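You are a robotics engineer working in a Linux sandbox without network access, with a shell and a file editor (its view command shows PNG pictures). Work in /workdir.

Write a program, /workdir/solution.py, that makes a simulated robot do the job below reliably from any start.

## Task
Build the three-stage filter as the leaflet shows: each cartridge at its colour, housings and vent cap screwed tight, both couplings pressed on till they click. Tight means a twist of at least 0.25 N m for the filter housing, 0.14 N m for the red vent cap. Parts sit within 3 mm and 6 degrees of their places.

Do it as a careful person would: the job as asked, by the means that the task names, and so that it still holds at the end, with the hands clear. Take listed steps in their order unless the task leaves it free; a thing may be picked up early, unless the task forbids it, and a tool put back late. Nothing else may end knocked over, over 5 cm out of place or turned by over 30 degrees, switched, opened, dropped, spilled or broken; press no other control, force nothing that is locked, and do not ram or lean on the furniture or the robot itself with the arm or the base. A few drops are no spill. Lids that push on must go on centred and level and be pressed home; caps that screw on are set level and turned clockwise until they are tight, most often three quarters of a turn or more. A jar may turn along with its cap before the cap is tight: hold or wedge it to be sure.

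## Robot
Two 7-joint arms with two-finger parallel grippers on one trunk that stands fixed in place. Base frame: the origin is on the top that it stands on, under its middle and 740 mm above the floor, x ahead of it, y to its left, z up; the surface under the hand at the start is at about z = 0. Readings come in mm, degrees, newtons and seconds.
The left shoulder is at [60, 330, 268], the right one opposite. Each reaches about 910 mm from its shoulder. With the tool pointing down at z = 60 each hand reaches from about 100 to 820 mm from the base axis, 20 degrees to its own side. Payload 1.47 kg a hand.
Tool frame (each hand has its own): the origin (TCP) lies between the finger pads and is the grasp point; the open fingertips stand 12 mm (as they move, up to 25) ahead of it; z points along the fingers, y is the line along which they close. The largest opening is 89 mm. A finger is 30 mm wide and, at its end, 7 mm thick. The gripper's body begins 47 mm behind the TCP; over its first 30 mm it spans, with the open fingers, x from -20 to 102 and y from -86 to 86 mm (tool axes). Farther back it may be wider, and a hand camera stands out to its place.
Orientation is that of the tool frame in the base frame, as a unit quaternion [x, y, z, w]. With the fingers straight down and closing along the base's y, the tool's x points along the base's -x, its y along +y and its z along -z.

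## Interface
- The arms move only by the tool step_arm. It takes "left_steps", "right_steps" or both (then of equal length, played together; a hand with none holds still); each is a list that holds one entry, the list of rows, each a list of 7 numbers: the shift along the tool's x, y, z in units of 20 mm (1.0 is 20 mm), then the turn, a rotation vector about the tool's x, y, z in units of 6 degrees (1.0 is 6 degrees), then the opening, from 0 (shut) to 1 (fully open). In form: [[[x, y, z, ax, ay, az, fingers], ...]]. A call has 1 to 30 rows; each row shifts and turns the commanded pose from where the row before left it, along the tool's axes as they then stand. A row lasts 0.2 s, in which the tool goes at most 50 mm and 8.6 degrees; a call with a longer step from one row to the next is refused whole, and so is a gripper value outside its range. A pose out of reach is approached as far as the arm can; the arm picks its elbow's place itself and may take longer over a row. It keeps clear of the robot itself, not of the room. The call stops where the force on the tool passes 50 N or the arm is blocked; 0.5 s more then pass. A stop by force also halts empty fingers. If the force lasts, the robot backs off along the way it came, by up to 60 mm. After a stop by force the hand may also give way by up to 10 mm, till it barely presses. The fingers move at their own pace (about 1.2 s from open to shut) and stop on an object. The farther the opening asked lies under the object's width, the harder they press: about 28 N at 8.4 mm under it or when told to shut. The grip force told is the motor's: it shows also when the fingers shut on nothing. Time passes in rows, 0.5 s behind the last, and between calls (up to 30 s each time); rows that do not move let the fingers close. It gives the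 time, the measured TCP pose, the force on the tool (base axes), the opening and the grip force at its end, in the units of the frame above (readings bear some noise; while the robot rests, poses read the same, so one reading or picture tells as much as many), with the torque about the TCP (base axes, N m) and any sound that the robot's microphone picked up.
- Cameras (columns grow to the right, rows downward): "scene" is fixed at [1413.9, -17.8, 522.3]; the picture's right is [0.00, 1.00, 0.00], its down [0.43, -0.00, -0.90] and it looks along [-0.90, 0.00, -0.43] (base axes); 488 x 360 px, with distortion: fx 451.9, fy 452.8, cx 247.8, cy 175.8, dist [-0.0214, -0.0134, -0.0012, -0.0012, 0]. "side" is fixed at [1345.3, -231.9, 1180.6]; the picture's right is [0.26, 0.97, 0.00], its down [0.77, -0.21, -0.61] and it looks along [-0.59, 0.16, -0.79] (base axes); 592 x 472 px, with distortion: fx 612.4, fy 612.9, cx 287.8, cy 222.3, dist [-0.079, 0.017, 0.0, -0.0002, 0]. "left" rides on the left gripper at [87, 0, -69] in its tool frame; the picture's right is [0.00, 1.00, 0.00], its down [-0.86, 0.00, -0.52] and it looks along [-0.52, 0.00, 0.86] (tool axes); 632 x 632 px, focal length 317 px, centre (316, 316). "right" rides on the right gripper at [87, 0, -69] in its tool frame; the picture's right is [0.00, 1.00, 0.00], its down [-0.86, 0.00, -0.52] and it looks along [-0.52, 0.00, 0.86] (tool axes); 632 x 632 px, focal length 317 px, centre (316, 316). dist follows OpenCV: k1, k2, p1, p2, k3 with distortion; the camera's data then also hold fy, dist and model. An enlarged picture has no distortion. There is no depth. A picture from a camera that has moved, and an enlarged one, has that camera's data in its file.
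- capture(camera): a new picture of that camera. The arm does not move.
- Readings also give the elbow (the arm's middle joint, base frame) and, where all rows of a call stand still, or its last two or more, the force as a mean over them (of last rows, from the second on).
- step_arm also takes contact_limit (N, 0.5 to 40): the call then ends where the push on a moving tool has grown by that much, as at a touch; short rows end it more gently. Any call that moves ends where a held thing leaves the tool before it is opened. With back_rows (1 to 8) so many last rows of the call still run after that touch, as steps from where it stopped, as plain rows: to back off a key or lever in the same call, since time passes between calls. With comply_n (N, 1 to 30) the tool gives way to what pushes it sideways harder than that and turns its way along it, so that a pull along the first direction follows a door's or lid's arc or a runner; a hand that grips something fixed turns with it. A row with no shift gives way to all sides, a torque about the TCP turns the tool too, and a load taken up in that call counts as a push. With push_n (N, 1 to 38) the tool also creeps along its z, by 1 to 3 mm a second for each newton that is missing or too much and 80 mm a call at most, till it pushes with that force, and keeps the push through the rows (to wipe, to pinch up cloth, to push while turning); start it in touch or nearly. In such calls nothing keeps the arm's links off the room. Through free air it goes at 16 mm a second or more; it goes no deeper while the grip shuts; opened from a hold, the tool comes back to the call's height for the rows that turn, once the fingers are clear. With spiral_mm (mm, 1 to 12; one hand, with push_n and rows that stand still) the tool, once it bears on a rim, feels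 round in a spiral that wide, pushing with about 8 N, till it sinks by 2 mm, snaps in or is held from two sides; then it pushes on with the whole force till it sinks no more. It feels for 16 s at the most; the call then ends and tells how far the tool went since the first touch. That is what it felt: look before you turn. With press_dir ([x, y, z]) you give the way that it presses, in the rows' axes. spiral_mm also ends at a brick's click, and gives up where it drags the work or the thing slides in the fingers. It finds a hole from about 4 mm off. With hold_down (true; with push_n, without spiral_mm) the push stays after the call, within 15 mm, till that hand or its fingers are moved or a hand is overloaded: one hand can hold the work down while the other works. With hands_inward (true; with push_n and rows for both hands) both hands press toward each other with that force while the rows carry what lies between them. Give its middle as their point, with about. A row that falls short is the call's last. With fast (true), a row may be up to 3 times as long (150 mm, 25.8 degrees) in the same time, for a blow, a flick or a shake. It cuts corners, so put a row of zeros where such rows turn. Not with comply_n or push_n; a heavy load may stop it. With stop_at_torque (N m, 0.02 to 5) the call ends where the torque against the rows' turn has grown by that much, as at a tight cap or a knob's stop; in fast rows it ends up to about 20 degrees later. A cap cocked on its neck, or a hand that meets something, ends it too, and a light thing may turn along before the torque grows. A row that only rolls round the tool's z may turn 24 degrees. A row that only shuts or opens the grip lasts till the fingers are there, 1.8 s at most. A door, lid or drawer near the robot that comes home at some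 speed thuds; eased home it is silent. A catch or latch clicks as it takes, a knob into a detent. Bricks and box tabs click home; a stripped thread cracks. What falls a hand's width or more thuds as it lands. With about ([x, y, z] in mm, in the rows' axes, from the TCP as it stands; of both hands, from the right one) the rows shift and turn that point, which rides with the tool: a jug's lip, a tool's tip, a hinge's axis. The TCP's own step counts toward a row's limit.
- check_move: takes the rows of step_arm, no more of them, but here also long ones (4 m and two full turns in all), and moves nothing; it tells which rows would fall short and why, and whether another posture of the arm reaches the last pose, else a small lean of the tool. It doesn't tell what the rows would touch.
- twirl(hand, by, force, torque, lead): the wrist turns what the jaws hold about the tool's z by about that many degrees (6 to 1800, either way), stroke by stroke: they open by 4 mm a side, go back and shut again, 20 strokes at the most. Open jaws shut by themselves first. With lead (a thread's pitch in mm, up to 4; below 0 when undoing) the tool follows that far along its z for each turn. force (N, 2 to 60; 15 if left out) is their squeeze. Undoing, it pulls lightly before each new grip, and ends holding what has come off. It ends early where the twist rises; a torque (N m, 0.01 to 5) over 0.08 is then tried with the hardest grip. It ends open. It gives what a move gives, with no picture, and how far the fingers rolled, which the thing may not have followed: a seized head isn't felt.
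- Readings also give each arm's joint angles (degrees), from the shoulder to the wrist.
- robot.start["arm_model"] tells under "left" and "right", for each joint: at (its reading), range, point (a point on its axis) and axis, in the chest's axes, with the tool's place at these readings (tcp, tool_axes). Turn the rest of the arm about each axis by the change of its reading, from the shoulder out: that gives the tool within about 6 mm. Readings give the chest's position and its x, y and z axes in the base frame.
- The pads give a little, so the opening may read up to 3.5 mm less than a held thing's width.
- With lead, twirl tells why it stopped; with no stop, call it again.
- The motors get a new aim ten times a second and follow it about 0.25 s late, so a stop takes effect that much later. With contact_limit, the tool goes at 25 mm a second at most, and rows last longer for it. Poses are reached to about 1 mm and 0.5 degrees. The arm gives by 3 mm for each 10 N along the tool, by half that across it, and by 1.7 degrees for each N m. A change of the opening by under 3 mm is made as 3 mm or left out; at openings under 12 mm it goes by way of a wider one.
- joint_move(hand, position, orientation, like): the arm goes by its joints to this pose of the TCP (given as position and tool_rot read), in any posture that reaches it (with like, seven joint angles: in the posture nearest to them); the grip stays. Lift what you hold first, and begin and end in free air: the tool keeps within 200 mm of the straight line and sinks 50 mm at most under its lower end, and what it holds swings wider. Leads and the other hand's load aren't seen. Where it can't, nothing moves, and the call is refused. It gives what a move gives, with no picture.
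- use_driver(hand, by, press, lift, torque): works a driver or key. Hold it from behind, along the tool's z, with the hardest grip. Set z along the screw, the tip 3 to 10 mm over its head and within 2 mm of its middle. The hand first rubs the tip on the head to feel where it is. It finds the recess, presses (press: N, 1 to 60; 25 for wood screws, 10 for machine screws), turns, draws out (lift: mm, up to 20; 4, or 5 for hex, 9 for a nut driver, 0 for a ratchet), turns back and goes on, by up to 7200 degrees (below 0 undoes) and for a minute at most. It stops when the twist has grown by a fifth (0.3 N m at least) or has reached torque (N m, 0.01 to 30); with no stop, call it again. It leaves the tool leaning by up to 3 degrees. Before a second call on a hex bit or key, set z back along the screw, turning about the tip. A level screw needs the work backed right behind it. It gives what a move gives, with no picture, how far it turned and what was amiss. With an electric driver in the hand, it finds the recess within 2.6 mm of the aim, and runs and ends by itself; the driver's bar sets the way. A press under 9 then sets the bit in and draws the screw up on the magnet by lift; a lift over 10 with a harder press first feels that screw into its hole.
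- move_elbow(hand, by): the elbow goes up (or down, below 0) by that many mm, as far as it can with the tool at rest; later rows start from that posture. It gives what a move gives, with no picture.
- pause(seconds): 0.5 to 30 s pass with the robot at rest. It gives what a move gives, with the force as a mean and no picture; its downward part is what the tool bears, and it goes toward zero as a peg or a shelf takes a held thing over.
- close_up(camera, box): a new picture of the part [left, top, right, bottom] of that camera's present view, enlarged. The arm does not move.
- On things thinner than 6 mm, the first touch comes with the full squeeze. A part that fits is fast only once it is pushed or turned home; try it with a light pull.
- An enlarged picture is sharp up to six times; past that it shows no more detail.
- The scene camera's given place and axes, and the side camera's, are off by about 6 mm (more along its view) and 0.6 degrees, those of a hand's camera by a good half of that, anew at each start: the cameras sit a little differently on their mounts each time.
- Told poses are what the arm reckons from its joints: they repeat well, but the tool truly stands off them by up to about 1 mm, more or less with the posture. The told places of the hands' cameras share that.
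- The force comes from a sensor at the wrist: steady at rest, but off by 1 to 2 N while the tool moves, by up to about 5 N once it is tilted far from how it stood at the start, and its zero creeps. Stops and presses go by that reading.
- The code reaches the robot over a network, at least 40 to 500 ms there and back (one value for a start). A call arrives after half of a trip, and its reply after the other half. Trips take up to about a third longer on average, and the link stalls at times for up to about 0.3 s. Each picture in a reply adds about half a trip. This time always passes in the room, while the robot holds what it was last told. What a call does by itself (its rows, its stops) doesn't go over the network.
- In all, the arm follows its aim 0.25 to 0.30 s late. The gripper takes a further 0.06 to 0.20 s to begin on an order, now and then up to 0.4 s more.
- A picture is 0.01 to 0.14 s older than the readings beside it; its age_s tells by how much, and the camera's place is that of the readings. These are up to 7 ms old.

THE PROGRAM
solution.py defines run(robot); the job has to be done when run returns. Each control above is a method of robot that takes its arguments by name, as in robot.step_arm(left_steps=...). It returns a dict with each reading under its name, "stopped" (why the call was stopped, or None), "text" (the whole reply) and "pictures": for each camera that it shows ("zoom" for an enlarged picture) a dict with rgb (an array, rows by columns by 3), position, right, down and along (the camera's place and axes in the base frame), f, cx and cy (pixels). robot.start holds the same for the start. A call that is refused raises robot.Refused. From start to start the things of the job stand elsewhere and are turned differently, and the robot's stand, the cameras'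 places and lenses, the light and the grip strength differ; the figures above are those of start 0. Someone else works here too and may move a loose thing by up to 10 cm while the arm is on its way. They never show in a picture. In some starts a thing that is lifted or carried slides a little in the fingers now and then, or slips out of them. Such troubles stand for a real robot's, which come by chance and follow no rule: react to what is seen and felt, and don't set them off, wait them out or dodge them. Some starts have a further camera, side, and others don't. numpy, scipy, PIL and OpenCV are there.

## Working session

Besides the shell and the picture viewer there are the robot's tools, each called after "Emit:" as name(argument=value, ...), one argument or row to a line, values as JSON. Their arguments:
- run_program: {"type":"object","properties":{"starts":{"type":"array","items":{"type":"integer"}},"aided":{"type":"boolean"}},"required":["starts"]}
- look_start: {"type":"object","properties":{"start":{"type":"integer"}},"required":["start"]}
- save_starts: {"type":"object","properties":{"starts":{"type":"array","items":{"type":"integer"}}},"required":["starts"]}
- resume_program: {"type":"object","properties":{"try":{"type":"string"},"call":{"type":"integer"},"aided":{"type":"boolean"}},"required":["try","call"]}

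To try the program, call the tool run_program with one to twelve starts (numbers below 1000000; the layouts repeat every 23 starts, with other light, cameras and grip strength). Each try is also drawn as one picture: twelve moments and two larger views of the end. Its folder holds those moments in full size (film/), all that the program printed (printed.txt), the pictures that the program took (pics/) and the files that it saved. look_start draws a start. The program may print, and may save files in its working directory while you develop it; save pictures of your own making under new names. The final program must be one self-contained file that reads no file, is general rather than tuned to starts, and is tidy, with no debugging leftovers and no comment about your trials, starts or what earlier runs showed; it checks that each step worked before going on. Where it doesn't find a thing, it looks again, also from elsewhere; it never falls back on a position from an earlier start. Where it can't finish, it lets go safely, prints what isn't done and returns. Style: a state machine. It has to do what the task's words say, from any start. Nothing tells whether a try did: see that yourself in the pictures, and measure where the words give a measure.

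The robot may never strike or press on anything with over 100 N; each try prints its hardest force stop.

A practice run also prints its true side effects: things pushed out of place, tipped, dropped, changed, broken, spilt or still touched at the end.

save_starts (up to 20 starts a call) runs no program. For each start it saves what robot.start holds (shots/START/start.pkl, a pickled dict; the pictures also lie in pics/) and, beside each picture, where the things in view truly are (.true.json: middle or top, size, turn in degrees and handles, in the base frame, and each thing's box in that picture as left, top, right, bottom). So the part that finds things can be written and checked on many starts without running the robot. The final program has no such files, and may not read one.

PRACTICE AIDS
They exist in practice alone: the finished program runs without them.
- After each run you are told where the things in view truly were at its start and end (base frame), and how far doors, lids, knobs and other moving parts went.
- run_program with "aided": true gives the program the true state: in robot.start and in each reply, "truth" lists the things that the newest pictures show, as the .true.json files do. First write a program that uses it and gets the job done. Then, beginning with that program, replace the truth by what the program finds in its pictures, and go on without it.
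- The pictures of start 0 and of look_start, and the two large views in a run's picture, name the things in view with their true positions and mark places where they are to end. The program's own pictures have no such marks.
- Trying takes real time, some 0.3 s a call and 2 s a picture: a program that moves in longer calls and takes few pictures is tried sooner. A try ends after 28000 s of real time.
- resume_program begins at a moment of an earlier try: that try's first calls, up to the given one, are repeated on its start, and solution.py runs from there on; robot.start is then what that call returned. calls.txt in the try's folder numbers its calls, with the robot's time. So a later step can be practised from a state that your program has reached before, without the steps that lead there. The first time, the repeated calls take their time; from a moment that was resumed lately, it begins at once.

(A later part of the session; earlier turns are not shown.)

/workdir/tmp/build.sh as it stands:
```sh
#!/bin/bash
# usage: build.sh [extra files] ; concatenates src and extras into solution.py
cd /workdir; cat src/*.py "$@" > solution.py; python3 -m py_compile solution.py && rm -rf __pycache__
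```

```bash
cd /workdir && cat src/h_job.py
```

```text
# ---------------------------------------------------------------- the job

SURVEY = [((300, 190, 590), (90, 170, 0)), ((470, 230, 590), (450, 200, 0)),
          ((640, 230, 540), (800, 180, 0)), ((420, 440, 560), (430, 430, 0))]
UNKNOWN = box(WORLD, [230, -900, 0], [1200, 900, 290])
CLUTTER = box(WORLD, [-300, -900, 0], [1200, 900, 62])
MOST_SETBACKS = 8


class Job:
    """The state machine. Each state is a method that returns the next one."""

    def __init__(self, robot):
        readings = dict(robot.start)
        self.arms = [Arm(robot, side, readings) for side in ("left", "right")]
        self.scene = Scene()
        self.planner = Planner(self.scene, self.arms)
        self.views, self.is_calibrated, self.board_leeway, self.setbacks = [], False, BOARD_SHIFT, 0
        self.part = self.seat = self.transfer = self.stop = self.in_hand = None

    def run(self):
        state = self.raise_arms
        while state:
            try:
                state = state()
            except Setback as setback:
                print(f"{state.__name__}: {setback}")
                needs_other_reach = isinstance(setback, Refusal) and self.setbacks < MOST_SETBACKS
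                self.setbacks += 0.25 if needs_other_reach else 1
                if not needs_other_reach:
                    state = self.recover if self.setbacks < MOST_SETBACKS + 4 else self.finish
                elif state == self.fetch:
                    state = self.choose

    # ---- shared moves

    def obstacles(self):
        """What a travelling arm keeps away from: the things, and the layer in which they may have been moved."""
        layer = CLUTTER if self.scene.leaflet.pose else UNKNOWN
        return self.scene.solids(self.part if self.in_hand else None), [layer]

    def travel(self, arm, posture):
        other = self.planner.other(arm)
        arm.travel(posture, *self.obstacles(), other.linkage.solids(other.joints))

    def fold(self, arm):
        """Draws an arm in, with its hand high and about straight ahead."""
        self.travel(arm, min(self.planner.folded(arm), key=lambda joints: abs(joints[0]), default=arm.joints))

    def start(self, reach, what):
        """Takes an arm to the first pose of a reach, with the other arm out of its way."""
        if not reach:
            raise Setback(f"no arm can {what}")
        self.arm = arm = reach.arm
        other = self.planner.other(arm)
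        work = np.array(list(itertools.accumulate(
            reach.poses[1:], lambda joints, pose: arm.linkage.follow(joints, pose)[0], initial=reach.posture)))
        parking = self.planner.parking(other, np.linspace(arm.joints, reach.posture, 6), work)
        try:
            if parking is not None:
                if other.gaps(parking[None], hand_balls(FULL_OPENING), arm.linkage.solids(arm.joints))[0] < 10:
                    self.fold(arm)
                self.travel(other, parking)
            if arm.gaps(work, hand_balls(reach.opening), other.linkage.solids(other.joints)).min() < 0:
                raise Refusal(f"the {other.side} arm is in the way")
            self.travel(arm, reach.posture)
            if not self.in_hand and abs(arm.opening - reach.opening) > 2:
                arm.jaws(reach.opening)
            if reach.poses[1:]:
                arm.try_out(reach.poses[1:])
        except Refusal:
            arm.refused.append(reach.poses[0])
            raise
        return arm

    def find_again(self, views, errors, guesses=()):
        """Corrects the part's pose; if it isn't there any more, it counts as missing."""
        if not self.scene.measure(self.part, views, errors, (8, 4, 2, 1.2), guesses):
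            self.part.put(None)
            raise Setback(f"the {self.part.kind.name} is gone")

    def come_down(self, pose, gap=8.0):
        """Lowers the hand to a pose, feeling for what shouldn't be there."""
        arm = self.arm
        arm.go(Pose(pose.at + UP * (arm.aim.at[2] - pose.at[2]), pose.axes), 10.0)
        arm.settle(pose.shifted(UP * gap), 5.0, contact_limit=6)
        arm.go(pose, 2.0, contact_limit=6)

    def take(self, low, high):
        """Shuts the fingers on the part and lifts it."""
        arm, part = self.arm, self.part
        arm.jaws(0)
        if not low < arm.opening < high:
            raise Setback(f"the fingers didn't get the {part.kind.name}")
        self.in_hand, part.seat, part.is_inspected = arm.pose.inverse().then(part.pose), None, False
        balls = part.kind.balls()
        arm.load = np.c_[self.in_hand.place(balls[:, :3]), balls[:, 3]]
        arm.rise(HOVER, 8.0)

    def measure_in_hand(self):
        """Corrects the held part's pose if it has slid or turned between the fingers."""
        arm, part = self.arm, self.part
        view = arm.look(arm.pose.place(self.in_hand.at), part.kind.height + 2 * part.kind.radius + 40)
        part.put(arm.pose.then(self.in_hand))
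        to_base = np.kron(np.eye(2), arm.pose.axes.T)
        if part.kind is RING:
            self.scene.measure(part, [view], np.diag([2, 1.5, 2, 6, 6, 0.1]) @ to_base, (8, 4, 2, 1.2))
        else:
            along = [np.r_[5 * part.pose.axes[:, 2], 0, 0, 0]]
            in_plane = (np.diag([3, 0, 3, 0, 5, 0]) @ to_base)[::2]
            self.scene.measure_slide(part, view, [along, in_plane[:2], in_plane])
        self.in_hand = arm.pose.inverse().then(part.pose)

    def carrying_to(self, goal, in_hand):
        """The tool's pose, near its present one, that puts the axis of a pose in the hand on a goal's."""
        now = self.arm.pose.then(in_hand)
        swing = turn_onto(now.axes[:, 2], goal.axes[:, 2])
        return self.arm.pose.turned(swing, now.at).shifted(goal.at - now.at)

    def let_go(self, opening, height):
        arm = self.arm
        self.part.put(arm.pose.then(self.in_hand))
        arm.jaws(opening)
        self.in_hand, arm.load = None, np.zeros((0, 4))
        arm.rise(height)

    # ---- states that get to know the scene

    def raise_arms(self):
        for arm in self.arms:
            arm.rise(max(330 - arm.pose.at[2], 0))
            out = level(arm.pose.at - arm.linkage.shoulder)
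            arm.go(Pose(level(arm.linkage.shoulder) + unit(out) * min(length(out), 450) + UP * 420, arm.pose.axes))
        return self.survey

    def survey(self):
        self.views, solids = [], sum(self.obstacles(), [])
        for arm in self.arms:
            mirror = np.array([1, np.sign(arm.linkage.shoulder[1]), 1])
            for eye, target in SURVEY:
                options = [(0.0, [viewing(eye * mirror, target * mirror, -90)])]
                reach = self.planner.either_arm(options, hand_balls(FULL_OPENING), solids, FULL_OPENING, [arm])
                if reach:
                    self.views.append(self.start(reach, "survey the table").look())
        scene = self.scene
        if not self.is_calibrated:
            scene.find(scene.manifold, self.views)
            if not scene.manifold.pose:
                raise Setback("the manifold isn't to be seen")
            self.fit_manifold(MANIFOLD.figures, self.views, [10, 6, 4])
        scene.find_loose_things(self.views)
        if not scene.leaflet.pose:
            raise Setback("the leaflet isn't to be seen")
        return self.look_further if self.is_calibrated else self.calibrate

    def fit_manifold(self, figures, views, reaches):
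        """Corrects the manifold's pose and the arms' biases, so that the views agree."""
        manifold = self.scene.manifold
        self.scene.screen(views, manifold)
        manifold.put(adjust(figures, manifold.pose, views, freedom(shift=10, spin=2), reaches,
                            [arm.bias for arm in self.arms]))

    def calibrate(self):
        """Looks at both nipples with both hands, to learn what each camera is off by."""
        scene, manifold, rough = self.scene, self.scene.manifold, self.scene.manifold.pose
        close = {arm: [] for arm in self.arms}
        for arm, spot in itertools.product(self.arms, NIPPLES.values()):
            target, views = rough.place([*spot, 45]), []
            for distance in (230, 170):
                reach = self.planner.viewpoint(target, distance, manifold, views, [arm])
                if reach:
                    views.append(self.start(reach, "look at the manifold").look(target, 160))
            close[arm] += views
        surveyed, self.views = self.views, sum(close.values(), self.views)
        for shift in [0 * UP, *20 * heading(np.arange(0, 360, 90))]:
            manifold.put(rough.shifted(shift))
            for arm in self.arms:
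                arm.bias[:] = 0
            self.fit_manifold(MANIFOLD.figures, sum(close.values(), []), [24, 18, 12, 8, 5])
            self.fit_manifold(FITTINGS, self.views, [5, 3, 2, 1.2, 0.8])
            at, axes = manifold.pose
            if all(evidence(FITTINGS, at[None], axes[None], views, 0.8, 8) > 0.38 for views in close.values() if views):
                break
        else:
            raise Setback("the views of the manifold don't agree")
        self.is_calibrated = True
        scene.find_loose_things(surveyed)
        scene.find_missing(self.views)
        return self.look_further

    def look_further(self):
        """Looks over the table from other places as long as a thing is missing."""
        known = np.array([thing.pose.at for thing in self.scene.things if thing.pose])
        low, high = known.min(0), known.max(0)
        for target in grid(np.linspace(low[0], high[0], 4), np.linspace(low[1], high[1], 3), [20.0]):
            if not self.scene.missing():
                break
            reach = self.planner.viewpoint(target, 380)
            if reach:
                self.views.append(self.start(reach, "look further").look())
                self.scene.find_missing(self.views[-2:])
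        if self.scene.missing():
            raise Setback("not found: " + ", ".join(thing.kind.name for thing in self.scene.missing()))
        self.views = []
        return self.choose

    def inspect(self):
        """Finds out from close by how the part rests."""
        part, scene, views = self.part, self.scene, []
        target = part.pose.at
        for _ in range(2):
            reach = self.planner.viewpoint(target, 240, part, views)
            views.append(self.start(reach, f"look at the {part.kind.name}").look(target, 300))
        if part.kind is RING:
            scene.measure(scene.board, views, freedom(shift=6, spin=2), (12, 8, 4, 2))
        scene.find(part, views, box(Pose(level(target), np.eye(3)), [-130, -130, 0], [130, 130, 0]))
        if not part.pose:
            raise Setback(f"the {part.kind.name} is gone")
        self.find_again(views, freedom(shift=3, spin=5))
        if part.kind is HOUSING or part.kind in CARTRIDGES.values():
            self.tell_ends_apart(views)
        part.is_inspected = True
        return self.choose

    def tell_ends_apart(self, views):
        """Turns round the pose of a part whose outline is alike at both ends, unless its upper end is the plain one."""
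        part, kind = self.part, self.part.kind
        if is_lying(part.pose):
            reach = self.planner.viewpoint(part.pose.at, 230, part, slant=42, axis=part.pose.axes[:, 2])
            views = views + [self.start(reach, f"look at the {kind.name}'s end").look(part.pose.at, 200)]
            self.scene.screen(views, part)
        side = np.sign(part.pose.local(views[-1].camera().at)[2])
        end = part.pose.backed(-side * kind.height / 2)
        if (unevenness(views[-1], end, 0.7 * kind.radius) > 0.08) == (side > 0):
            part.put(Pose(part.pose.at, part.pose.axes * [1, -1, -1]))
        self.find_again(views, freedom(shift=2, spin=3))

    # ---- states that build

    def open_seats(self):
        """The seats of the first step that isn't done."""
        done = [part.seat for part in self.scene.parts if part.is_home]
        steps = ([seat for seat in step if seat not in done] for step in ASSEMBLY)
        return next(filter(None, steps), [])

    def choose(self):
        seats, scene = self.open_seats(), self.scene
        if not seats or self.setbacks > MOST_SETBACKS:
            return self.withdraw
        if scene.missing() or not self.is_calibrated:
            return self.survey
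        for self.part in scene.parts:
            if self.part.seat and not self.part.is_home:
                return self.fasten
        pairs = [(part, seat) for seat in seats for part in scene.parts if part.kind is seat.kind and not part.seat]
        if seats[0].kind is RING:
            if self.board_leeway > 8 and any(self.planner.span(ring.pose.at) < 150 for ring in scene.rings_on_pegs()):
                return self.pull_board
            self.part, self.seat = min(pairs, key=lambda pair: scene.is_flat_on_peg(pair[0]))
            if scene.is_flat_on_peg(self.part):
                return self.tip_ring
            return self.fetch_ring if self.part.is_inspected else self.inspect
        for self.part, _ in pairs:
            if not self.part.is_inspected:
                return self.inspect
        plan = self.planner.past_leaflet(self.planner.next_transfer, pairs)
        if not plan:
            return self.roll_closer
        self.part, self.seat, self.transfer = plan
        return self.fetch

    def roll_closer(self):
        part = self.part
        part.is_inspected = False
        reach = is_lying(part.pose) and self.planner.past_leaflet(self.planner.rolling, part)
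        arm = self.start(reach, f"reach the {part.kind.name}")
        touch, end = reach.poses[-2:]
        self.come_down(touch.shifted(6 * UP))
        if arm.glide(touch.shifted(-5 * UP), 0.7, contact_limit=1.5):
            stroke = end.at - touch.at
            down = np.cross(stroke, np.cross(stroke, UP))
            arm.glide(arm.aim.shifted(stroke), 2.0, push_n=4, press_dir=(unit(down) @ touch.axes).tolist())
            part.put(part.pose.shifted(level(stroke) / 2))
            arm.aim = arm.pose
        # A brisk lift leaves the part no time to slip out from under the finger.
        arm.rise(50, 30.0)
        self.setbacks += 0.4
        return self.choose

    def fetch(self):
        part, hold, pick = self.part, self.transfer.hold, self.transfer.pick
        arm = self.start(pick, f"take the {part.kind.name}")
        planned = Pose(part.pose.at, pick.poses[-1].axes @ hold.tool.axes.T)
        part.put(planned)
        view = arm.look(planned.at, part.kind.height + 100)
        if not self.scene.measure(part, [view], freedom(shift=3, spin=5)) and self.setbacks < 2:
            raise Setback(f"the {part.kind.name} isn't where it was")
        self.come_down(part.pose.then(planned.inverse().then(pick.poses[-1])))
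        self.take(hold.width - 5, hold.width + 3)
        self.stop = self.transfer.stop
        return self.set_aside if self.stop else self.set_on_seat

    def hold_now(self):
        return Hold(self.in_hand.inverse(), self.arm.opening, 0)

    def set_aside(self):
        part, stop = self.part, self.stop
        reach = self.planner.place(self.arm, part, spins(stop), self.hold_now(), HOVER)
        arm = self.start(reach, f"put the {part.kind.name} down")
        self.measure_in_hand()
        tool = self.carrying_to(stop, self.in_hand)
        arm.go(tool.shifted(UP * 20), 8.0, contact_limit=5)
        arm.glide(tool.shifted(-5 * UP), 0.7, contact_limit=1.5)
        self.let_go(reach.opening + 4, HOVER)
        part.put(stop)
        return self.choose

    def set_on_seat(self):
        part, seat = self.part, self.seat
        reach = self.planner.mounting(self.arm, part, seat, self.hold_now())
        arm = self.start(reach, f"mount the {part.kind.name}")
        self.measure_in_hand()
        resting = self.carrying_to(self.scene.seat_pose(seat, seat.rests), self.in_hand)
        height = seat.meets - seat.rests
        arm.go(resting.shifted(UP * (height + 30)), 8.0)
        arm.settle(resting.shifted(UP * (height + 14)), 4.0, contact_limit=4)
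        zero, arm.has_clicked = arm.force, False
        for _ in range(3):
            arm.glide(Pose(level(arm.aim.at) + UP * (resting.at[2] - 5), resting.axes), 1.2, contact_limit=3)
            if arm.pose.at[2] > resting.at[2] + min(height / 3, 3):
                arm.feel_in(8)
            if arm.pose.at[2] < resting.at[2] + 10:
                break
            arm.rise(3, 3.0)
        else:
            raise Setback(f"the {part.kind.name} doesn't go onto its seat")
        arm.press(12 if part.kind in COUPLINGS.values() else 3, zero)
        arm.ease_off(zero)
        self.let_go(reach.opening, height + 40)
        part.seat = seat
        return self.check if arm.has_clicked else self.fasten

    def pull_board(self):
        """Makes room for the hand between the rings and an arm's pedestal."""
        self.part = board = self.scene.board
        rings, planned = self.scene.rings_on_pegs(), board.pose
        reach = self.planner.pulling(board, rings, self.board_leeway)
        arm = self.start(reach, "pull the board")
        self.find_again([arm.look()], freedom(shift=3, spin=1))
        grip, end = (board.pose.then(planned.inverse().then(pose)) for pose in reach.poses[-2:])
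        self.come_down(grip)
        arm.jaws(0)
        arm.rise(1.5)
        arm.glide(end.shifted(1.5 * UP), 2.0, contact_limit=6)
        shift = level(arm.pose.at - grip.at)
        self.board_leeway -= max(length(shift), 6)
        for thing in (board, *rings):
            thing.put(thing.pose.shifted(shift))
        arm.jaws(reach.opening)
        arm.rise(HOVER)
        return self.choose

    def tip_ring(self):
        ring = self.part
        reach = self.planner.tip(ring)
        arm = self.start(reach, "tip a ring up")
        planned = ring.pose.at
        self.find_again([arm.look(planned, 140)], freedom(shift=4))
        pinch, rolled, leaning = (pose.shifted(ring.pose.at - planned) for pose in reach.poses[-4:-1])
        self.come_down(pinch, 12.0)
        arm.jaws(2 * RING.radius - 2.7)
        arm.go(rolled, 2.0)
        arm.go(leaning, 2.0)
        arm.jaws(64)
        arm.rise(HOVER, 8.0)
        toward = unit(level(leaning.at - rolled.at))
        ring.put(Pose(ring.pose.at + 11 * toward, turn(np.cross(UP, toward), RING_LEAN)))
        return self.fetch_ring

    def fetch_ring(self):
        ring = self.part
        reach = self.planner.pick_ring(ring)
        arm = self.start(reach, "take the ring")
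        planned = reach.poses[-1]
        out = unit(level(planned.at - ring.pose.at))
        peg = min(self.scene.peg_poses(), key=lambda pose: length(pose.at - ring.pose.at))
        self.find_again([arm.look(ring.pose.at, 140)], freedom(shift=4, lift=0.7, lean=6), [peg])
        if self.scene.is_flat_on_peg(ring):
            raise Setback("the ring doesn't lean on its peg")
        wall = ring_wall(ring.pose, out)
        tool = Pose(level(wall) + UP * planned.at[2], planned.axes)
        self.come_down(tool, 14.0)
        for _ in range(2):
            arm.glide(Pose(wall + UP * (fingertip(12) - 7.5), tool.axes), 0.25, contact_limit=0.8)
            if arm.pose.at[2] < tool.at[2] - 2:
                break
        self.take(4, 16)
        return self.set_ring

    def set_ring(self):
        ring, seat, arm = self.part, self.seat, self.arm
        self.measure_in_hand()
        reach = self.planner.mounting_ring(arm, ring, seat, leaning_out(self.in_hand.inverse()))
        self.start(reach, "mount the ring")
        self.measure_in_hand()
        goal = self.scene.seat_pose(seat, BOSS_TOP + 2.5)
        tool = self.carrying_to(goal, leaning_out(self.in_hand.inverse()).inverse())
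        outward = unit(level(tool.at - goal.at))
        arm.go(tool.shifted(UP * 40), 8.0)
        arm.settle(tool.shifted(UP * 26), 4.0)
        for offset in (0.3, 1.1, 1.9):
            arm.go(Pose(level(tool.at) + offset * outward + UP * (arm.aim.at[2] + 2), tool.axes))
            arm.glide(tool.shifted(offset * outward - 4 * UP), 0.8, contact_limit=1.5)
            if arm.pose.at[2] < tool.at[2] + 5:
                break
        self.let_go(reach.opening, HOVER)
        ring.seat = seat
        return self.check

    def fasten(self):
        kind = self.part.kind
        if kind is RING:
            return self.press_ring
        if kind in (CAP, HOUSING):
            return self.screw_tight
        return self.press_coupling if kind in COUPLINGS.values() else self.check

    def press_ring(self):
        ring, seat = self.part, self.part.seat
        yaws = bearing(ring.pose.axes[:, 2]) + np.array([0, 180, 30, 210, -30, 150])
        reach = self.planner.over_seat(ring, seat.ends + 2, 50, 50, yaws=yaws)
        arm = self.start(reach, "press the ring down")
        tool = reach.poses[-1]
        self.come_down(tool.shifted(UP * 18))
        arm.glide(tool.shifted(-0.5 * UP), 1.0, contact_limit=12)
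        arm.rise(HOVER)
        return self.check

    def screw_tight(self):
        part, seat = self.part, self.part.seat
        width = 2 * part.kind.radius
        depth, squeeze, torque, lead = (13, 15, 0.2, 1) if part.kind is CAP else (22, 20, 0.4, 3)
        tips = seat.rests + part.kind.height / 2 - depth
        reach = self.planner.over_seat(part, tips, width, width + 14, [-25, -50, -75, -25, 25, 50, 75])
        arm = self.start(reach, f"screw the {part.kind.name} on")
        self.come_down(reach.poses[-8])
        for _ in range(6):
            reply = arm.call("twirl", hand=arm.side, by=360, force=squeeze, torque=torque, lead=lead)
            if reply["stopped"]:
                break
        arm.aim = arm.pose
        arm.jaws(width + 14)
        arm.rise(HOVER)
        if "rose to the torque" not in (reply["stopped"] or ""):
            raise Setback(f"the {part.kind.name} didn't get tight")
        return self.check

    def press_coupling(self):
        """Starts the coupling upright, held by its sleeve; then, held crosswise by its collar, presses it home."""
        part, seat = self.part, self.part.seat
        reach = self.planner.over_seat(part, seat.ends - 17, 25, 38, [30, 60, 90])
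        arm = self.start(reach, f"press the {part.kind.name} on")
        proud = np.clip(part.pose.at[2] - seat.ends, 3, seat.rests - seat.ends)
        by_sleeve = reach.poses[-4].shifted(UP * proud)
        self.come_down(by_sleeve)
        arm.has_clicked = False
        sunk = self.push(12)
        if not arm.has_clicked:
            by_collar = reach.poses[-1].shifted(UP * (proud - sunk + 18.5))
            arm.go(Pose(by_collar.at, by_sleeve.axes), 5.0)
            arm.settle(by_collar, 10.0)
            self.push(38)
        if arm.has_clicked:
            part.put(self.scene.seat_pose(seat, seat.ends))
            part.is_home, self.setbacks = True, 0
        arm.rise(HOVER)
        return self.choose if part.is_home else self.check

    def push(self, force):
        """Grips, pushes down until there is a click or that force, eases off and lets go. Returns the way made."""
        arm = self.arm
        zero, opening = arm.force, arm.asked
        arm.jaws(0)
        if arm.is_empty:
            raise Setback(f"the fingers didn't get the {self.part.kind.name}")
        sunk = arm.press(force, zero)
        arm.ease_off(zero)
        arm.jaws(opening)
        return sunk

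    def check(self):
        """Looks whether the part is home on its seat; in doubt, from a second side as well."""
        part, seat, views = self.part, self.part.seat, []
        home, resting = (self.scene.seat_pose(seat, height) for height in (seat.ends, seat.rests))
        errors = freedom(shift=1.5, lift=5, lean=10) if part.kind is RING else freedom(shift=0.3, lift=8, lean=0.5)
        while len(views) < 2 and not part.is_home:
            part.put(home)
            reach = self.planner.viewpoint(home.at, 200, part, views, slant=30 if part.kind is RING else 45)
            views.append(self.start(reach, f"look at the {part.kind.name}").look(home.at, part.kind.height + 100))
            is_there = self.scene.measure(part, views, errors, (6, 3, 2, 1.2), [resting])
            miss = part.pose.at - home.at
            part.is_home = is_there and max(miss[2], length(miss[:2])) < 2.2 and angle(part.pose.axes[:, 2], UP) < 5.5
        if not is_there:
            part.seat = None
            part.put(None)
            raise Setback(f"the {part.kind.name} isn't on its seat")
        self.setbacks = 0 if part.is_home else self.setbacks + 1
        if part.is_home:
            part.put(home)
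        return self.choose

    # ---- states that go on after a setback, or end the job

    def recover(self):
        """Gets the hand off whatever it met. A part that has slipped out is looked for anew."""
        arm, part = self.arm, self.part
        arm.aim, is_lost = arm.pose, self.in_hand and arm.is_empty
        if self.in_hand:
            part.put(arm.pose.then(self.in_hand))
        if part in self.scene.parts and not part.seat:
            part.is_inspected = False
            self.scene.stray_kinds.add(part.kind)
        if is_lost:
            self.in_hand, arm.load = None, np.zeros((0, 4))
            if length(level(part.pose.at - self.scene.seat_pose(self.seat, 0).at)) < 15:
                part.seat = self.seat
            else:
                part.put(None)
        if not self.in_hand and arm.asked < arm.opening + 2:
            arm.jaws(arm.opening + 10)
        arm.glide(arm.aim.shifted(UP * np.clip(240 - arm.pose.at[2], 20, HOVER)), 5.0, contact_limit=15)
        if not self.in_hand:
            return self.check if part and part.seat and not part.is_home else self.choose
        if self.setbacks > MOST_SETBACKS + 1:
            return self.let_down
        return self.set_ring if part.kind is RING else self.put_back

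    def put_back(self):
        for spot in self.planner.free_spots(self.part):
            for self.stop in self.planner.stops(self.arm, self.part, spot, self.hold_now()):
                return self.set_aside
        return self.let_down

    def let_down(self):
        """Sets down what the hand holds on whatever lies under it."""
        arm = self.arm
        arm.glide(arm.pose.shifted(-arm.pose.at[2] * UP), 1.5, contact_limit=2)
        self.let_go(arm.opening + 10, HOVER)
        return self.choose

    def withdraw(self):
        """Takes the hands clear of the work."""
        for arm in self.arms:
            self.fold(arm)
        return self.finish

    def finish(self):
        done = [part.seat for part in self.scene.parts if part.is_home]
        for seat in itertools.chain(*ASSEMBLY):
            if seat not in done:
                print(f"not done: the {seat.kind.name} at {seat.spot} on the manifold")
        return None


def run(robot):
    Job(robot).run()
```

```bash
cd /workdir && tmp/build.sh tmp/z_debug.py && cat tmp/z_debug.py && cp -r src tmp/src_bak_086
```

```text
# ======== debug
import time,pickle,re
np.set_printoptions(precision=1,suppress=True,linewidth=200)
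T0=time.time()
LOG=open('log.txt','w'); DBG={'truth':None,'n':0,'calls':0,'job':None}
def log(*a): print(*a,file=LOG,flush=True)
class Spy:
    def __init__(s,r):
        s.r=r; s.start=dict(r.start); s.Refused=r.Refused
        if RESUME:
            P={c:r.capture(camera=c)['pictures'][c] for c in('left','right')}; s.start['pictures']=P; DBG['calls']=2+RESUME_CALL
    def __getattr__(s,n):
        def f(**k):
            try: r=getattr(s.r,n)(**k)
            except s.Refused as e:
                R=DBG['job'].arms[0].readings; log('  REFUSED',n,k.get('hand'),np.array(k.get('like',[])),np.array(k.get('position',[])),'L',R['left_joint angles'],'R',R['right_joint angles'],e); raise
            DBG['calls']+=1
            if n=='joint_move':
                d=np.array(r[k['hand']+'_joint angles'])-k['like']; log(f"    #{DBG['calls']} joint_move {k['hand']}",np.array(k['like']).round(),np.array(k['position']).round(),*(['OFF',d] if np.abs(d).max()>4 else []))
            if r.get('truth'): DBG['truth']=r['truth']
            h=k.get('hand') or ('left' if 'left_steps' in k else 'right' if 'right_steps' in k else None)
            if n in('step_arm','twirl') or r['stopped']:
                heard=re.findall(r'heard[^\n]*',r['text'])
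                log(f"    #{DBG['calls']} {n} {h}",np.array(r[h+'_position']),'F',np.array(r[h+'_contact_force']),'o',r[h+'_opening'],r['stopped'] or '',*heard,*( [re.findall(r'(?:fingers rolled|strokes)[^\n]*',r['text']),'j7',r[h+'_joint angles'][6]] if n=='twirl' else []),'OUT' if 'out of reach' in r['text'] else '')
            return r
        return f
_view=View.__init__
def _init(s,p,m,sc):
    _view(s,p,m,sc); s.rgb=p['rgb']; s.picture=p; s.truth=DBG['truth']
View.__init__=_init
def true_of(t,pose):
    T=[x for x in DBG['truth'] or [] if all(w in x['name'] for w in t.kind.name.split())]
    if not T: return ''
    x=min(T,key=lambda x:length(pose.at-x['centre'])); return f"err {pose.at-x['centre']} ttilt {x['tilt']}"
def draw(v,figs,pose,name):
    im=np.ascontiguousarray(v.rgb[...,::-1])
    for f in figs:
        _,px,n,sc,ex,seen=trace(f,pose.at[None],pose.axes[None],v,16)
        for p in px[0][seen[0]]: cv2.circle(im,tuple((p*16).astype(int)),20,(0,255,255),-1,cv2.LINE_AA,4)
    cv2.putText(im,name,(5,20),0,.6,(0,255,255),2); cv2.imwrite(f'd_{name}.jpg',im)
_measure=Scene.measure
def _m(s,t,views,errors,*a):
    p0=t.pose; ok=_measure(s,t,views,errors,*a); p=t.pose
    if len(views)<3:
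        DBG['n']+=1; name=f"{DBG['n']:03d}_{DBG['state']}"
        log(f"  {name} {t.kind.name} ok={ok} sc={score(t.kind,p,views):.2f} at {p.at} tilt {angle(p.axes[:,2],UP):.1f} moved {p.at-p0.at} {angle(p.axes[:,2],p0.axes[:,2]):.1f}",true_of(t,p))
        draw(views[-1],t.kind.figures,p,name)
        if DBG['truth']: pickle.dump((t.kind.name,tuple(p0),tuple(p),[(v.picture,v.bias.copy(),v.depths,v.truth) for v in views],errors),open(f'm_{name}.pkl','wb'))
    return ok
Scene.measure=_m
_slide=Scene.measure_slide
def _s(s,t,view,slides):
    p0=t.pose; _slide(s,t,view,slides); p=t.pose; views=[view]
    DBG['n']+=1; name=f"{DBG['n']:03d}_{DBG['state']}"
    log(f"  {name} {t.kind.name} sc={score(t.kind,p0,views):.2f}>{score(t.kind,p,views):.2f} at {p.at} tilt {angle(p.axes[:,2],UP):.1f} moved {p.at-p0.at} {angle(p.axes[:,2],p0.axes[:,2]):.1f}",true_of(t,p))
    draw(view,t.kind.figures,p,name)
    if DBG['truth']: pickle.dump((t.kind.name,tuple(p0),tuple(p),[(v.picture,v.bias.copy(),v.depths,v.truth) for v in views],slides),open(f'm_{name}.pkl','wb'))
Scene.measure_slide=_s
_unev=unevenness
def unevenness(view,face,radius):
    u=_unev(view,face,radius); a=angle(view.camera().at-face.at,face.axes[:,2]); log(f'  uneven {u:.3f} at {min(a,180-a):.0f} deg'); return u
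def _wrap(n):
    f=getattr(Job,n)
    def g(s):
        DBG['state']=n; t0=time.process_time()
        log(f"{n} call {DBG['calls']} t={s.arms[0].readings['t']:.0f} cpu={t0:.0f} wall={time.time()-T0:.0f}",s.part.kind.name if s.part and n!='choose' else '')
        if n=='choose':
            pickle.dump(dict(things=[(tuple(t.pose) if t.pose else None,[x for st in ASSEMBLY for x in st].index(t.seat) if t.seat else None,t.is_home,t.is_inspected) for t in s.scene.things],mounts=[a.bias for a in s.arms]),open(f"state_{DBG['calls']}.pkl",'wb'))
        try: r=f(s)
        except Setback as e: log('SETBACK',e); raise
        if n in('calibrate','survey'):
            log('  manifold',s.scene.manifold.pose.at,round(bearing(s.scene.manifold.pose.axes[:,0]),2),[np.round(a.bias,2).tolist() for a in s.arms],'missing',[t.kind.name for t in s.scene.missing()])
            if n=='calibrate': log('  ',[(t.kind.name[:5],true_of(t,t.pose)[4:-8]) for t in s.scene.things[1:] if t.pose])
            if n=='calibrate': pickle.dump([(v.picture,[a.bias is v.bias for a in s.arms].index(True),v.depths) for v in s.views],open('calib.pkl','wb'))
        if n=='choose' and r==s.fetch: log('  plan',s.part.kind.name,s.transfer.pick.arm.side,'slant',round(angle(s.transfer.hold.tool.axes[:,2],-UP)),'stop',s.transfer.stop and s.transfer.stop.at,f'{time.process_time()-t0:.0f}s')
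        return r
    g.__name__=n; setattr(Job,n,g)
for n in 'raise_arms survey calibrate look_further inspect choose fetch set_aside set_on_seat tip_ring fetch_ring set_ring press_ring screw_tight press_coupling check recover finish roll_closer pull_board put_back let_down withdraw'.split(): _wrap(n)
def run(robot):
    j=Job(Spy(robot)); DBG['job']=j
    if RESUME:
        S=pickle.loads(bytes.fromhex(RESUME)); seats=[x for st in ASSEMBLY for x in st]
        for t,(p,k,h,i) in zip(j.scene.things,S['things']): t.put(p and Pose(*p)); t.seat=None if k is None else seats[k]; t.is_home=h; t.is_inspected=i
        for a,m in zip(j.arms,S['mounts']): a.bias[:len(m)]=m; a.asked=a.opening
        j.is_calibrated=True; j.raise_arms=j.choose; j.arm=j.arms[0]
    j.run(); log('END',DBG['calls'])
RESUME=None; RESUME_CALL=0
```

Emit:
run_program(
  starts=[184,185,189,190,191,193],
  aided=true,
)

```text
start 184: the program ran to its end; ended at 1889 s after 826 calls; force stops 0; side effects: none; picture: runs/086_start184/film.png
truly, at the start (base frame, mm): red seal ring middle [430.0, -57.0, 21.0], turned -6.0 degrees; white sediment cartridge middle [168.0, -73.0, 42.0], turned 154.0 degrees; red seal ring middle [515.0, -66.0, 21.0], turned -6.0 degrees; black carbon cartridge middle [345.0, -19.0, 42.0], turned 165.0 degrees; red seal ring middle [599.0, -75.0, 21.0], turned -6.0 degrees; orange ceramic cartridge middle [247.0, -98.0, 42.0], turned -162.0 degrees; filter housing middle [857.0, 59.0, 29.0], turned -76.0 degrees; filter housing middle [871.0, -83.0, 29.0], turned -77.0 degrees; filter housing middle [745.0, -193.0, 29.0], turned 42.0 degrees; blue hose coupling middle [197.0, 36.0, 13.0], turned 46.0 degrees; green hose coupling middle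 [188.0, 241.0, 13.0], turned -109.0 degrees; red vent cap middle [600.0, -209.0, 10.0], turned -119.0 degrees; filter leaflet middle [615.0, 300.0, 133.0], turned 12.0 degrees; seal board middle [515.0, -66.0, 11.0], turned -6.0 degrees
truly, at the end (base frame, mm): red seal ring middle [589.0, 40.0, 37.0], turned -21.0 degrees; white sediment cartridge middle [409.0, 40.0, 93.0], turned 112.0 degrees; red seal ring middle [500.0, 40.0, 37.0], turned -72.0 degrees; black carbon cartridge middle [499.0, 40.0, 93.0], turned -2.0 degrees; red seal ring middle [410.0, 40.0, 37.0], turned -95.0 degrees; orange ceramic cartridge middle [589.0, 40.0, 93.0], turned -161.0 degrees; filter housing middle [590.0, 40.0, 96.0], turned -128.0 degrees; filter housing middle [500.0, 40.0, 96.0], turned -112.0 degrees; filter housing middle [410.0, 40.0, 96.0], turned -125.0 degrees; blue hose coupling middle [300.0, 28.0, 63.0], turned 135.0 degrees; green hose coupling middle [700.0, 28.0, 63.0], turned -105.0 degrees; red vent cap middle [657.0, 60.0, 56.0], turned -173.0 degrees

start 185: the program ran to its end; ended at 1707 s after 802 calls; force stops 0; side effects: none; picture: runs/086_start185/film.png
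truly, at the start (base frame, mm): red seal ring middle [402.0, -98.0, 21.0], turned 9.0 degrees; white sediment cartridge middle [177.0, -152.0, 42.0], turned 141.0 degrees; red seal ring middle [486.0, -85.0, 21.0], turned 9.0 degrees; black carbon cartridge middle [272.0, -47.0, 42.0], turned 92.0 degrees; red seal ring middle [570.0, -72.0, 21.0], turned 9.0 degrees; orange ceramic cartridge middle [266.0, -237.0, 42.0], turned -71.0 degrees; filter housing middle [842.0, 13.0, 29.0], turned 83.0 degrees; filter housing middle [756.0, -208.0, 29.0], turned -91.0 degrees; filter housing middle [665.0, -130.0, 29.0], turned 94.0 degrees; blue hose coupling middle [196.0, -95.0, 13.0], turned -177.0 degrees; green hose coupling middle [135.0, 201.0, 13.0], turned -27.0 degrees; red vent cap middle [589.0, -179.0, 10.0], turned 139.0 degrees; filter leaflet middle [484.0, 281.0, 133.0], turned -19.0 degrees; seal board middle [486.0, -85.0, 11.0], turned 9.0 degrees
truly, at the end (base frame, mm): red seal ring middle [450.0, 41.0, 37.0], turned 22.0 degrees; white sediment cartridge middle [360.0, 40.0, 93.0], turned 96.0 degrees; red seal ring middle [540.0, 40.0, 37.0], turned -48.0 degrees; black carbon cartridge middle [451.0, 40.0, 93.0], turned 91.0 degrees; red seal ring middle [360.0, 40.0, 37.0], turned -76.0 degrees; orange ceramic cartridge middle [540.0, 40.0, 93.0], turned -115.0 degrees; filter housing middle [540.0, 40.0, 96.0], turned -56.0 degrees; filter housing middle [450.0, 40.0, 96.0], turned -76.0 degrees; filter housing middle [360.0, 40.0, 96.0], turned 178.0 degrees; blue hose coupling middle [250.0, 28.0, 63.0], turned -150.0 degrees; green hose coupling middle [650.0, 28.0, 63.0], turned -106.0 degrees; red vent cap middle [607.0, 60.0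, 56.0], turned 129.0 degrees

start 189: the program ran to its end; ended at 1558 s after 758 calls; force stops 0; side effects: none; picture: runs/086_start189/film.png
truly, at the start (base frame, mm): red seal ring middle [443.0, -125.0, 21.0], turned -7.0 degrees; white sediment cartridge middle [105.0, -130.0, 42.0], turned -20.0 degrees; red seal ring middle [528.0, -135.0, 21.0], turned -7.0 degrees; black carbon cartridge middle [353.0, -221.0, 42.0], turned 29.0 degrees; red seal ring middle [612.0, -145.0, 21.0], turned -7.0 degrees; orange ceramic cartridge middle [170.0, -238.0, 42.0], turned -85.0 degrees; filter housing middle [804.0, 76.0, 29.0], turned -170.0 degrees; filter housing middle [803.0, -53.0, 29.0], turned 113.0 degrees; filter housing middle [773.0, -190.0, 29.0], turned -78.0 degrees; blue hose coupling middle [190.0, -93.0, 13.0], turned -129.0 degrees; green hose coupling middle [285.0, -128.0, 13.0], turned -88.0 degrees; red vent cap middle [563.0, -276.0, 10.0], turned 7.0 degrees; filter leaflet middle [397.0, 146.0, 133.0], turned 5.0 degrees; seal board middle [528.0, -135.0, 11.0], turned -7.0 degrees
truly, at the end (base frame, mm): red seal ring middle [590.0, -10.0, 37.0], turned -50.0 degrees; white sediment cartridge middle [410.0, -10.0, 93.0], turned -52.0 degrees; red seal ring middle [500.0, -10.0, 37.0], turned 77.0 degrees; black carbon cartridge middle [500.0, -10.0, 93.0], turned 27.0 degrees; red seal ring middle [410.0, -9.0, 37.0], turned 4.0 degrees; orange ceramic cartridge middle [590.0, -10.0, 93.0], turned -73.0 degrees; filter housing middle [590.0, -10.0, 96.0], turned -80.0 degrees; filter housing middle [500.0, -10.0, 96.0], turned -57.0 degrees; filter housing middle [410.0, -10.0, 96.0], turned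 -41.0 degrees; blue hose coupling middle [300.0, -22.0, 63.0], turned -150.0 degrees; green hose coupling middle [700.0, -22.0, 63.0], turned -101.0 degrees; red vent cap middle [657.0, 10.0, 56.0], turned -61.0 degrees

start 190: the program ran to its end; ended at 1790 s after 871 calls; force stops 0; side effects: none; picture: runs/086_start190/film.png
truly, at the start (base frame, mm): red seal ring middle [420.0, -163.0, 21.0], turned -3.0 degrees; white sediment cartridge middle [142.0, 31.0, 42.0], turned -91.0 degrees; red seal ring middle [504.0, -167.0, 21.0], turned -3.0 degrees; black carbon cartridge middle [386.0, -72.0, 42.0], turned -168.0 degrees; red seal ring middle [589.0, -172.0, 21.0], turned -3.0 degrees; orange ceramic cartridge middle [324.0, -71.0, 42.0], turned 76.0 degrees; filter housing middle [826.0, 116.0, 29.0], turned 130.0 degrees; filter housing middle [860.0, -203.0, 29.0], turned -41.0 degrees; filter housing middle [725.0, -102.0, 29.0], turned 62.0 degrees; blue hose coupling middle [234.0, -19.0, 13.0], turned 44.0 degrees; green hose coupling middle [169.0, 220.0, 13.0], turned 22.0 degrees; red vent cap middle [572.0, -316.0, 10.0], turned 165.0 degrees; filter leaflet middle [465.0, 147.0, 133.0], turned 3.0 degrees; seal board middle [504.0, -167.0, 11.0], turned -3.0 degrees
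truly, at the end (base frame, mm): red seal ring middle [590.0, -11.0, 37.0], turned 74.0 degrees; white sediment cartridge middle [410.0, -11.0, 93.0], turned 161.0 degrees; red seal ring middle [500.0, -11.0, 37.0], turned 133.0 degrees; black carbon cartridge middle [499.0, -10.0, 93.0], turned 59.0 degrees; red seal ring middle [410.0, -11.0, 37.0], turned 134.0 degrees; orange ceramic cartridge middle [590.0, -11.0, 93.0], turned 75.0 degrees; filter housing middle [500.0, -10.0, 96.0], turned -174.0 degrees; filter housing middle [590.0, -10.0, 96.0], turned -140.0 degrees; filter housing middle [410.0, -10.0, 96.0], turned -91.0 degrees; blue hose coupling middle [300.0, -22.0, 63.0], turned -137.0 degrees; green hose coupling middle [700.0, -22.0, 63.0], turned -123.0 degrees; red vent cap middle [657.0, 10.0, 56.0], turned 110.0 degrees
fetch: the housing isn't where it was
set_aside: no arm can put the blue coupling down

start 191: the program ran to its end; ended at 1734 s after 787 calls; force stops 0; side effects: none; picture: runs/086_start191/film.png
truly, at the start (base frame, mm): red seal ring middle [364.0, -90.0, 21.0], turned -3.0 degrees; white sediment cartridge middle [117.0, -115.0, 42.0], turned 8.0 degrees; red seal ring middle [449.0, -94.0, 21.0], turned -3.0 degrees; black carbon cartridge middle [265.0, -65.0, 42.0], turned 179.0 degrees; red seal ring middle [533.0, -98.0, 21.0], turned -3.0 degrees; orange ceramic cartridge middle [219.0, -125.0, 42.0], turned 73.0 degrees; filter housing middle [736.0, 115.0, 29.0], turned -81.0 degrees; filter housing middle [722.0, -143.0, 29.0], turned 97.0 degrees; filter housing middle [654.0, -38.0, 29.0], turned 28.0 degrees; blue hose coupling middle [162.0, 86.0, 13.0], turned -84.0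 degrees; green hose coupling middle [194.0, 160.0, 24.0], turned 19.0 degrees; red vent cap middle [569.0, -186.0, 10.0], turned 166.0 degrees; filter leaflet middle [426.0, 344.0, 133.0], turned 1.0 degrees; seal board middle [449.0, -94.0, 11.0], turned -3.0 degrees
truly, at the end (base frame, mm): red seal ring middle [360.0, 40.0, 37.0], turned 92.0 degrees; white sediment cartridge middle [360.0, 40.0, 93.0], turned 129.0 degrees; red seal ring middle [540.0, 40.0, 37.0], turned -98.0 degrees; black carbon cartridge middle [450.0, 40.0, 93.0], turned 178.0 degrees; red seal ring middle [450.0, 40.0, 37.0], turned 62.0 degrees; orange ceramic cartridge middle [541.0, 40.0, 93.0], turned 72.0 degrees; filter housing middle [540.0, 40.0, 96.0], turned 45.0 degrees; filter housing middle [360.0, 40.0, 96.0], turned -152.0 degrees; filter housing middle [450.0, 40.0, 96.0], turned -127.0 degrees; blue hose coupling middle [250.0, 28.0, 63.0], turned -121.0 degrees; green hose coupling middle [650.0, 28.0, 63.0], turned 2.0 degrees; red vent cap middle [607.0, 60.0, 56.0], turned 139.0 degrees
screw_tight: the housing didn't get tight

start 193: the program ran to its end; ended at 1818 s after 812 calls; force stops 0; side effects: none; picture: runs/086_start193/film.png
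truly, at the start (base frame, mm): red seal ring middle [399.0, -119.0, 21.0], turned 13.0 degrees; white sediment cartridge middle [103.0, -101.0, 42.0], turned 112.0 degrees; red seal ring middle [482.0, -99.0, 21.0], turned 13.0 degrees; black carbon cartridge middle [353.0, -242.0, 42.0], turned 36.0 degrees; red seal ring middle [564.0, -79.0, 21.0], turned 13.0 degrees; orange ceramic cartridge middle [287.0, -30.0, 42.0], turned 61.0 degrees; filter housing middle [839.0, 30.0, 29.0], turned 3.0 degrees; filter housing middle [741.0, -214.0, 29.0], turned -99.0 degrees; filter housing middle [705.0, -67.0, 29.0], turned -176.0 degrees; blue hose coupling middle [173.0, 131.0, 13.0], turned -71.0 degrees; green hose coupling middle [77.0, 175.0, 13.0], turned -81.0 degrees; red vent cap middle [549.0, -222.0, 10.0], turned -109.0 degrees; filter leaflet middle [537.0, 269.0, 133.0], turned 7.0 degrees; seal board middle [482.0, -99.0, 11.0], turned 13.0 degrees
truly, at the end (base frame, mm): red seal ring middle [450.0, 40.0, 37.0], turned -32.0 degrees; white sediment cartridge middle [360.0, 40.0, 93.0], turned 81.0 degrees; red seal ring middle [540.0, 41.0, 37.0], turned -46.0 degrees; black carbon cartridge middle [450.0, 39.0, 93.0], turned 34.0 degrees; red seal ring middle [360.0, 39.0, 37.0], turned -76.0 degrees; orange ceramic cartridge middle [540.0, 40.0, 93.0], turned 60.0 degrees; filter housing middle [540.0, 40.0, 96.0], turned 66.0 degrees; filter housing middle [450.0, 40.0, 96.0], turned -106.0 degrees; filter housing middle [360.0, 40.0, 96.0], turned -136.0 degrees; blue hose coupling middle [250.0, 28.0, 63.0], turned -120.0 degrees; green hose coupling middle [650.0, 28.0, 63.0], turned -102.0 degrees; red vent cap middle [607.0, 60.0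, 56.0], turned -121.0 degrees
```

```bash
cd /workdir; grep -v joint_move runs/086_start191/log.txt | grep -B14 -A26 SETBACK | cut -c1-330
```

```text
    #558 step_arm left [542.3  43.9 119. ] F [-9.1  3.2 10.8] o 53.5  
    #559 step_arm left [542.3  44.  119.1] F [-5.  -0.7  5.3] o 53.5  
    #560 step_arm left [542.2  44.  119.1] F [-4.4 -1.2  3. ] o 53.5  
    #561 step_arm left [542.2  44.  118.9] F [-4.5 -0.8  2.1] o 63.1  
    #562 step_arm left [541.4  44.1 246. ] F [-4.8 -1.   2. ] o 63.1  
screw_tight call 562 t=1320 cpu=73 wall=1176 housing
    #565 step_arm left [540.7  39.4 231.6] F [-0.8 -0.1 -0.1] o 71.3  
    #567 step_arm left [540.5  38.1 231.5] F [-1.   0.  -0.4] o 71.3  
    #568 step_arm left [539.9  37.9 168.9] F [-1.2 -0.3  0. ] o 71.3  
    #569 step_arm left [540.   38.2 160.4] F [-1.1 -0.2  0.2] o 71.3  
    #570 twirl left [539.9  39.2 159.2] F [-0.9  0.2 -0.2] o 70.1  ['fingers rolled: 360.0', 'strokes: 3'] j7 -84.5 
    #571 twirl left [543.8  42.8 163. ] F [-1.6  0.4 -0.3] o 70.1 the arm was blocked (forearm on something outside); the commanded pose is now the measured one ['fingers rolled: 100.0', 'strokes: 2'] j7 -175.3 
    #572 step_arm left [543.1  42.3 162.3] F [-1.1  0.   0.1] o 70.1  
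    #573 step_arm left [542.7  42.6 257. ] F [-1.3  0.1  0.2] o 70.1  
SETBACK the housing didn't get tight
recover call 573 t=1377 cpu=74 wall=1215 housing
    #574 step_arm left [542.7  42.7 256.9] F [-1.2  0.   0.1] o 79.9  
    #575 step_arm left [543.5  42.4 274.9] F [-0.9  0.1  0. ] o 79.9 stopped in row 5 (left hand): the arm was blocked (upper arm on something outside); the commanded pose is now the measured one 
check call 575 t=1380 cpu=74 wall=1217 housing
    #581 step_arm right [563.9 -69.4 163.1] F [-0.3  0.1 -0.5] o 88.8  
  046_check housing ok=True sc=0.55 at [539.9  39.9 101.4] tilt 0.3 moved [-0.9  0.7  5.4] 0.3 err [-0.1 -0.1  0.4] ttilt 0
    #586 step_arm left [564.2 147.5 163.1] F [-3.4 -0.6  1.1] o 88.8  
  047_check housing ok=True sc=0.55 at [540.4  39.3 101.9] tilt 0.4 moved [-0.4  0.   5.9] 0.4 err [ 0.4 -0.7  0.9] ttilt 0
choose call 588 t=1400 cpu=75 wall=1233 
screw_tight call 588 t=1400 cpu=75 wall=1233 housing
    #592 step_arm left [540.7  39.  231.3] F [-1.2  0.1 -0.3] o 70.8  
    #594 step_arm left [540.2  38.  231. ] F [-1.5 -0.2 -0.2] o 70.8  
    #595 step_arm left [539.5  38.6 168.5] F [-1.3 -0.1  0. ] o 70.8  
    #596 step_arm left [540.6  38.2 169.9] F [-1.5  0.  -0.3] o 70.8  
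    #597 step_arm left [540.1  38.3 161.4] F [-1.8 -0.2  0.2] o 70.8  
    #598 twirl left [540.1  38.9 159.6] F [-1.3 -0.1  0.2] o 70.3  ['fingers rolled: 360.0', 'strokes: 4'] j7 -12.3 
    #599 twirl left [539.8  38.6 157.1] F [-1.2 -0.1  0. ] o 70.1 the twist at the wrist rose to the torque asked for ['fingers rolled: 254.0', 'strokes: 4'] j7 -42.7 
    #600 step_arm left [539.8  38.7 157.1] F [-1.1  0.2  0.2] o 70.1  
    #601 step_arm left [539.2  38.9 252.7] F [-1.7 -0.1 -0.2] o 70.1  
check call 601 t=1476 cpu=75 wall=1289 housing
    #603 step_arm left [564.  147.1 162.2] F [-3.5 -0.8  1. ] o 88.8  
  048_check housing ok=True sc=0.51 at [540.1  38.7  96.3] tilt 0.4 moved [-0.6 -0.6  0.3] 0.4 err [ 0.1 -1.3  0.3] ttilt 0
choose call 605 t=1480 cpu=76 wall=1293 
inspect call 605 t=1480 cpu=76 wall=1293 blue coupling
  049_inspect blue coupling ok=True sc=0.51 at [162.7  85.   12.5] tilt 90.0 moved [ 0. -0.  0.] 0.0 err [ 0.7 -1.  -0.5] ttilt 90
choose call 613 t=1490 cpu=77 wall=1301 
```

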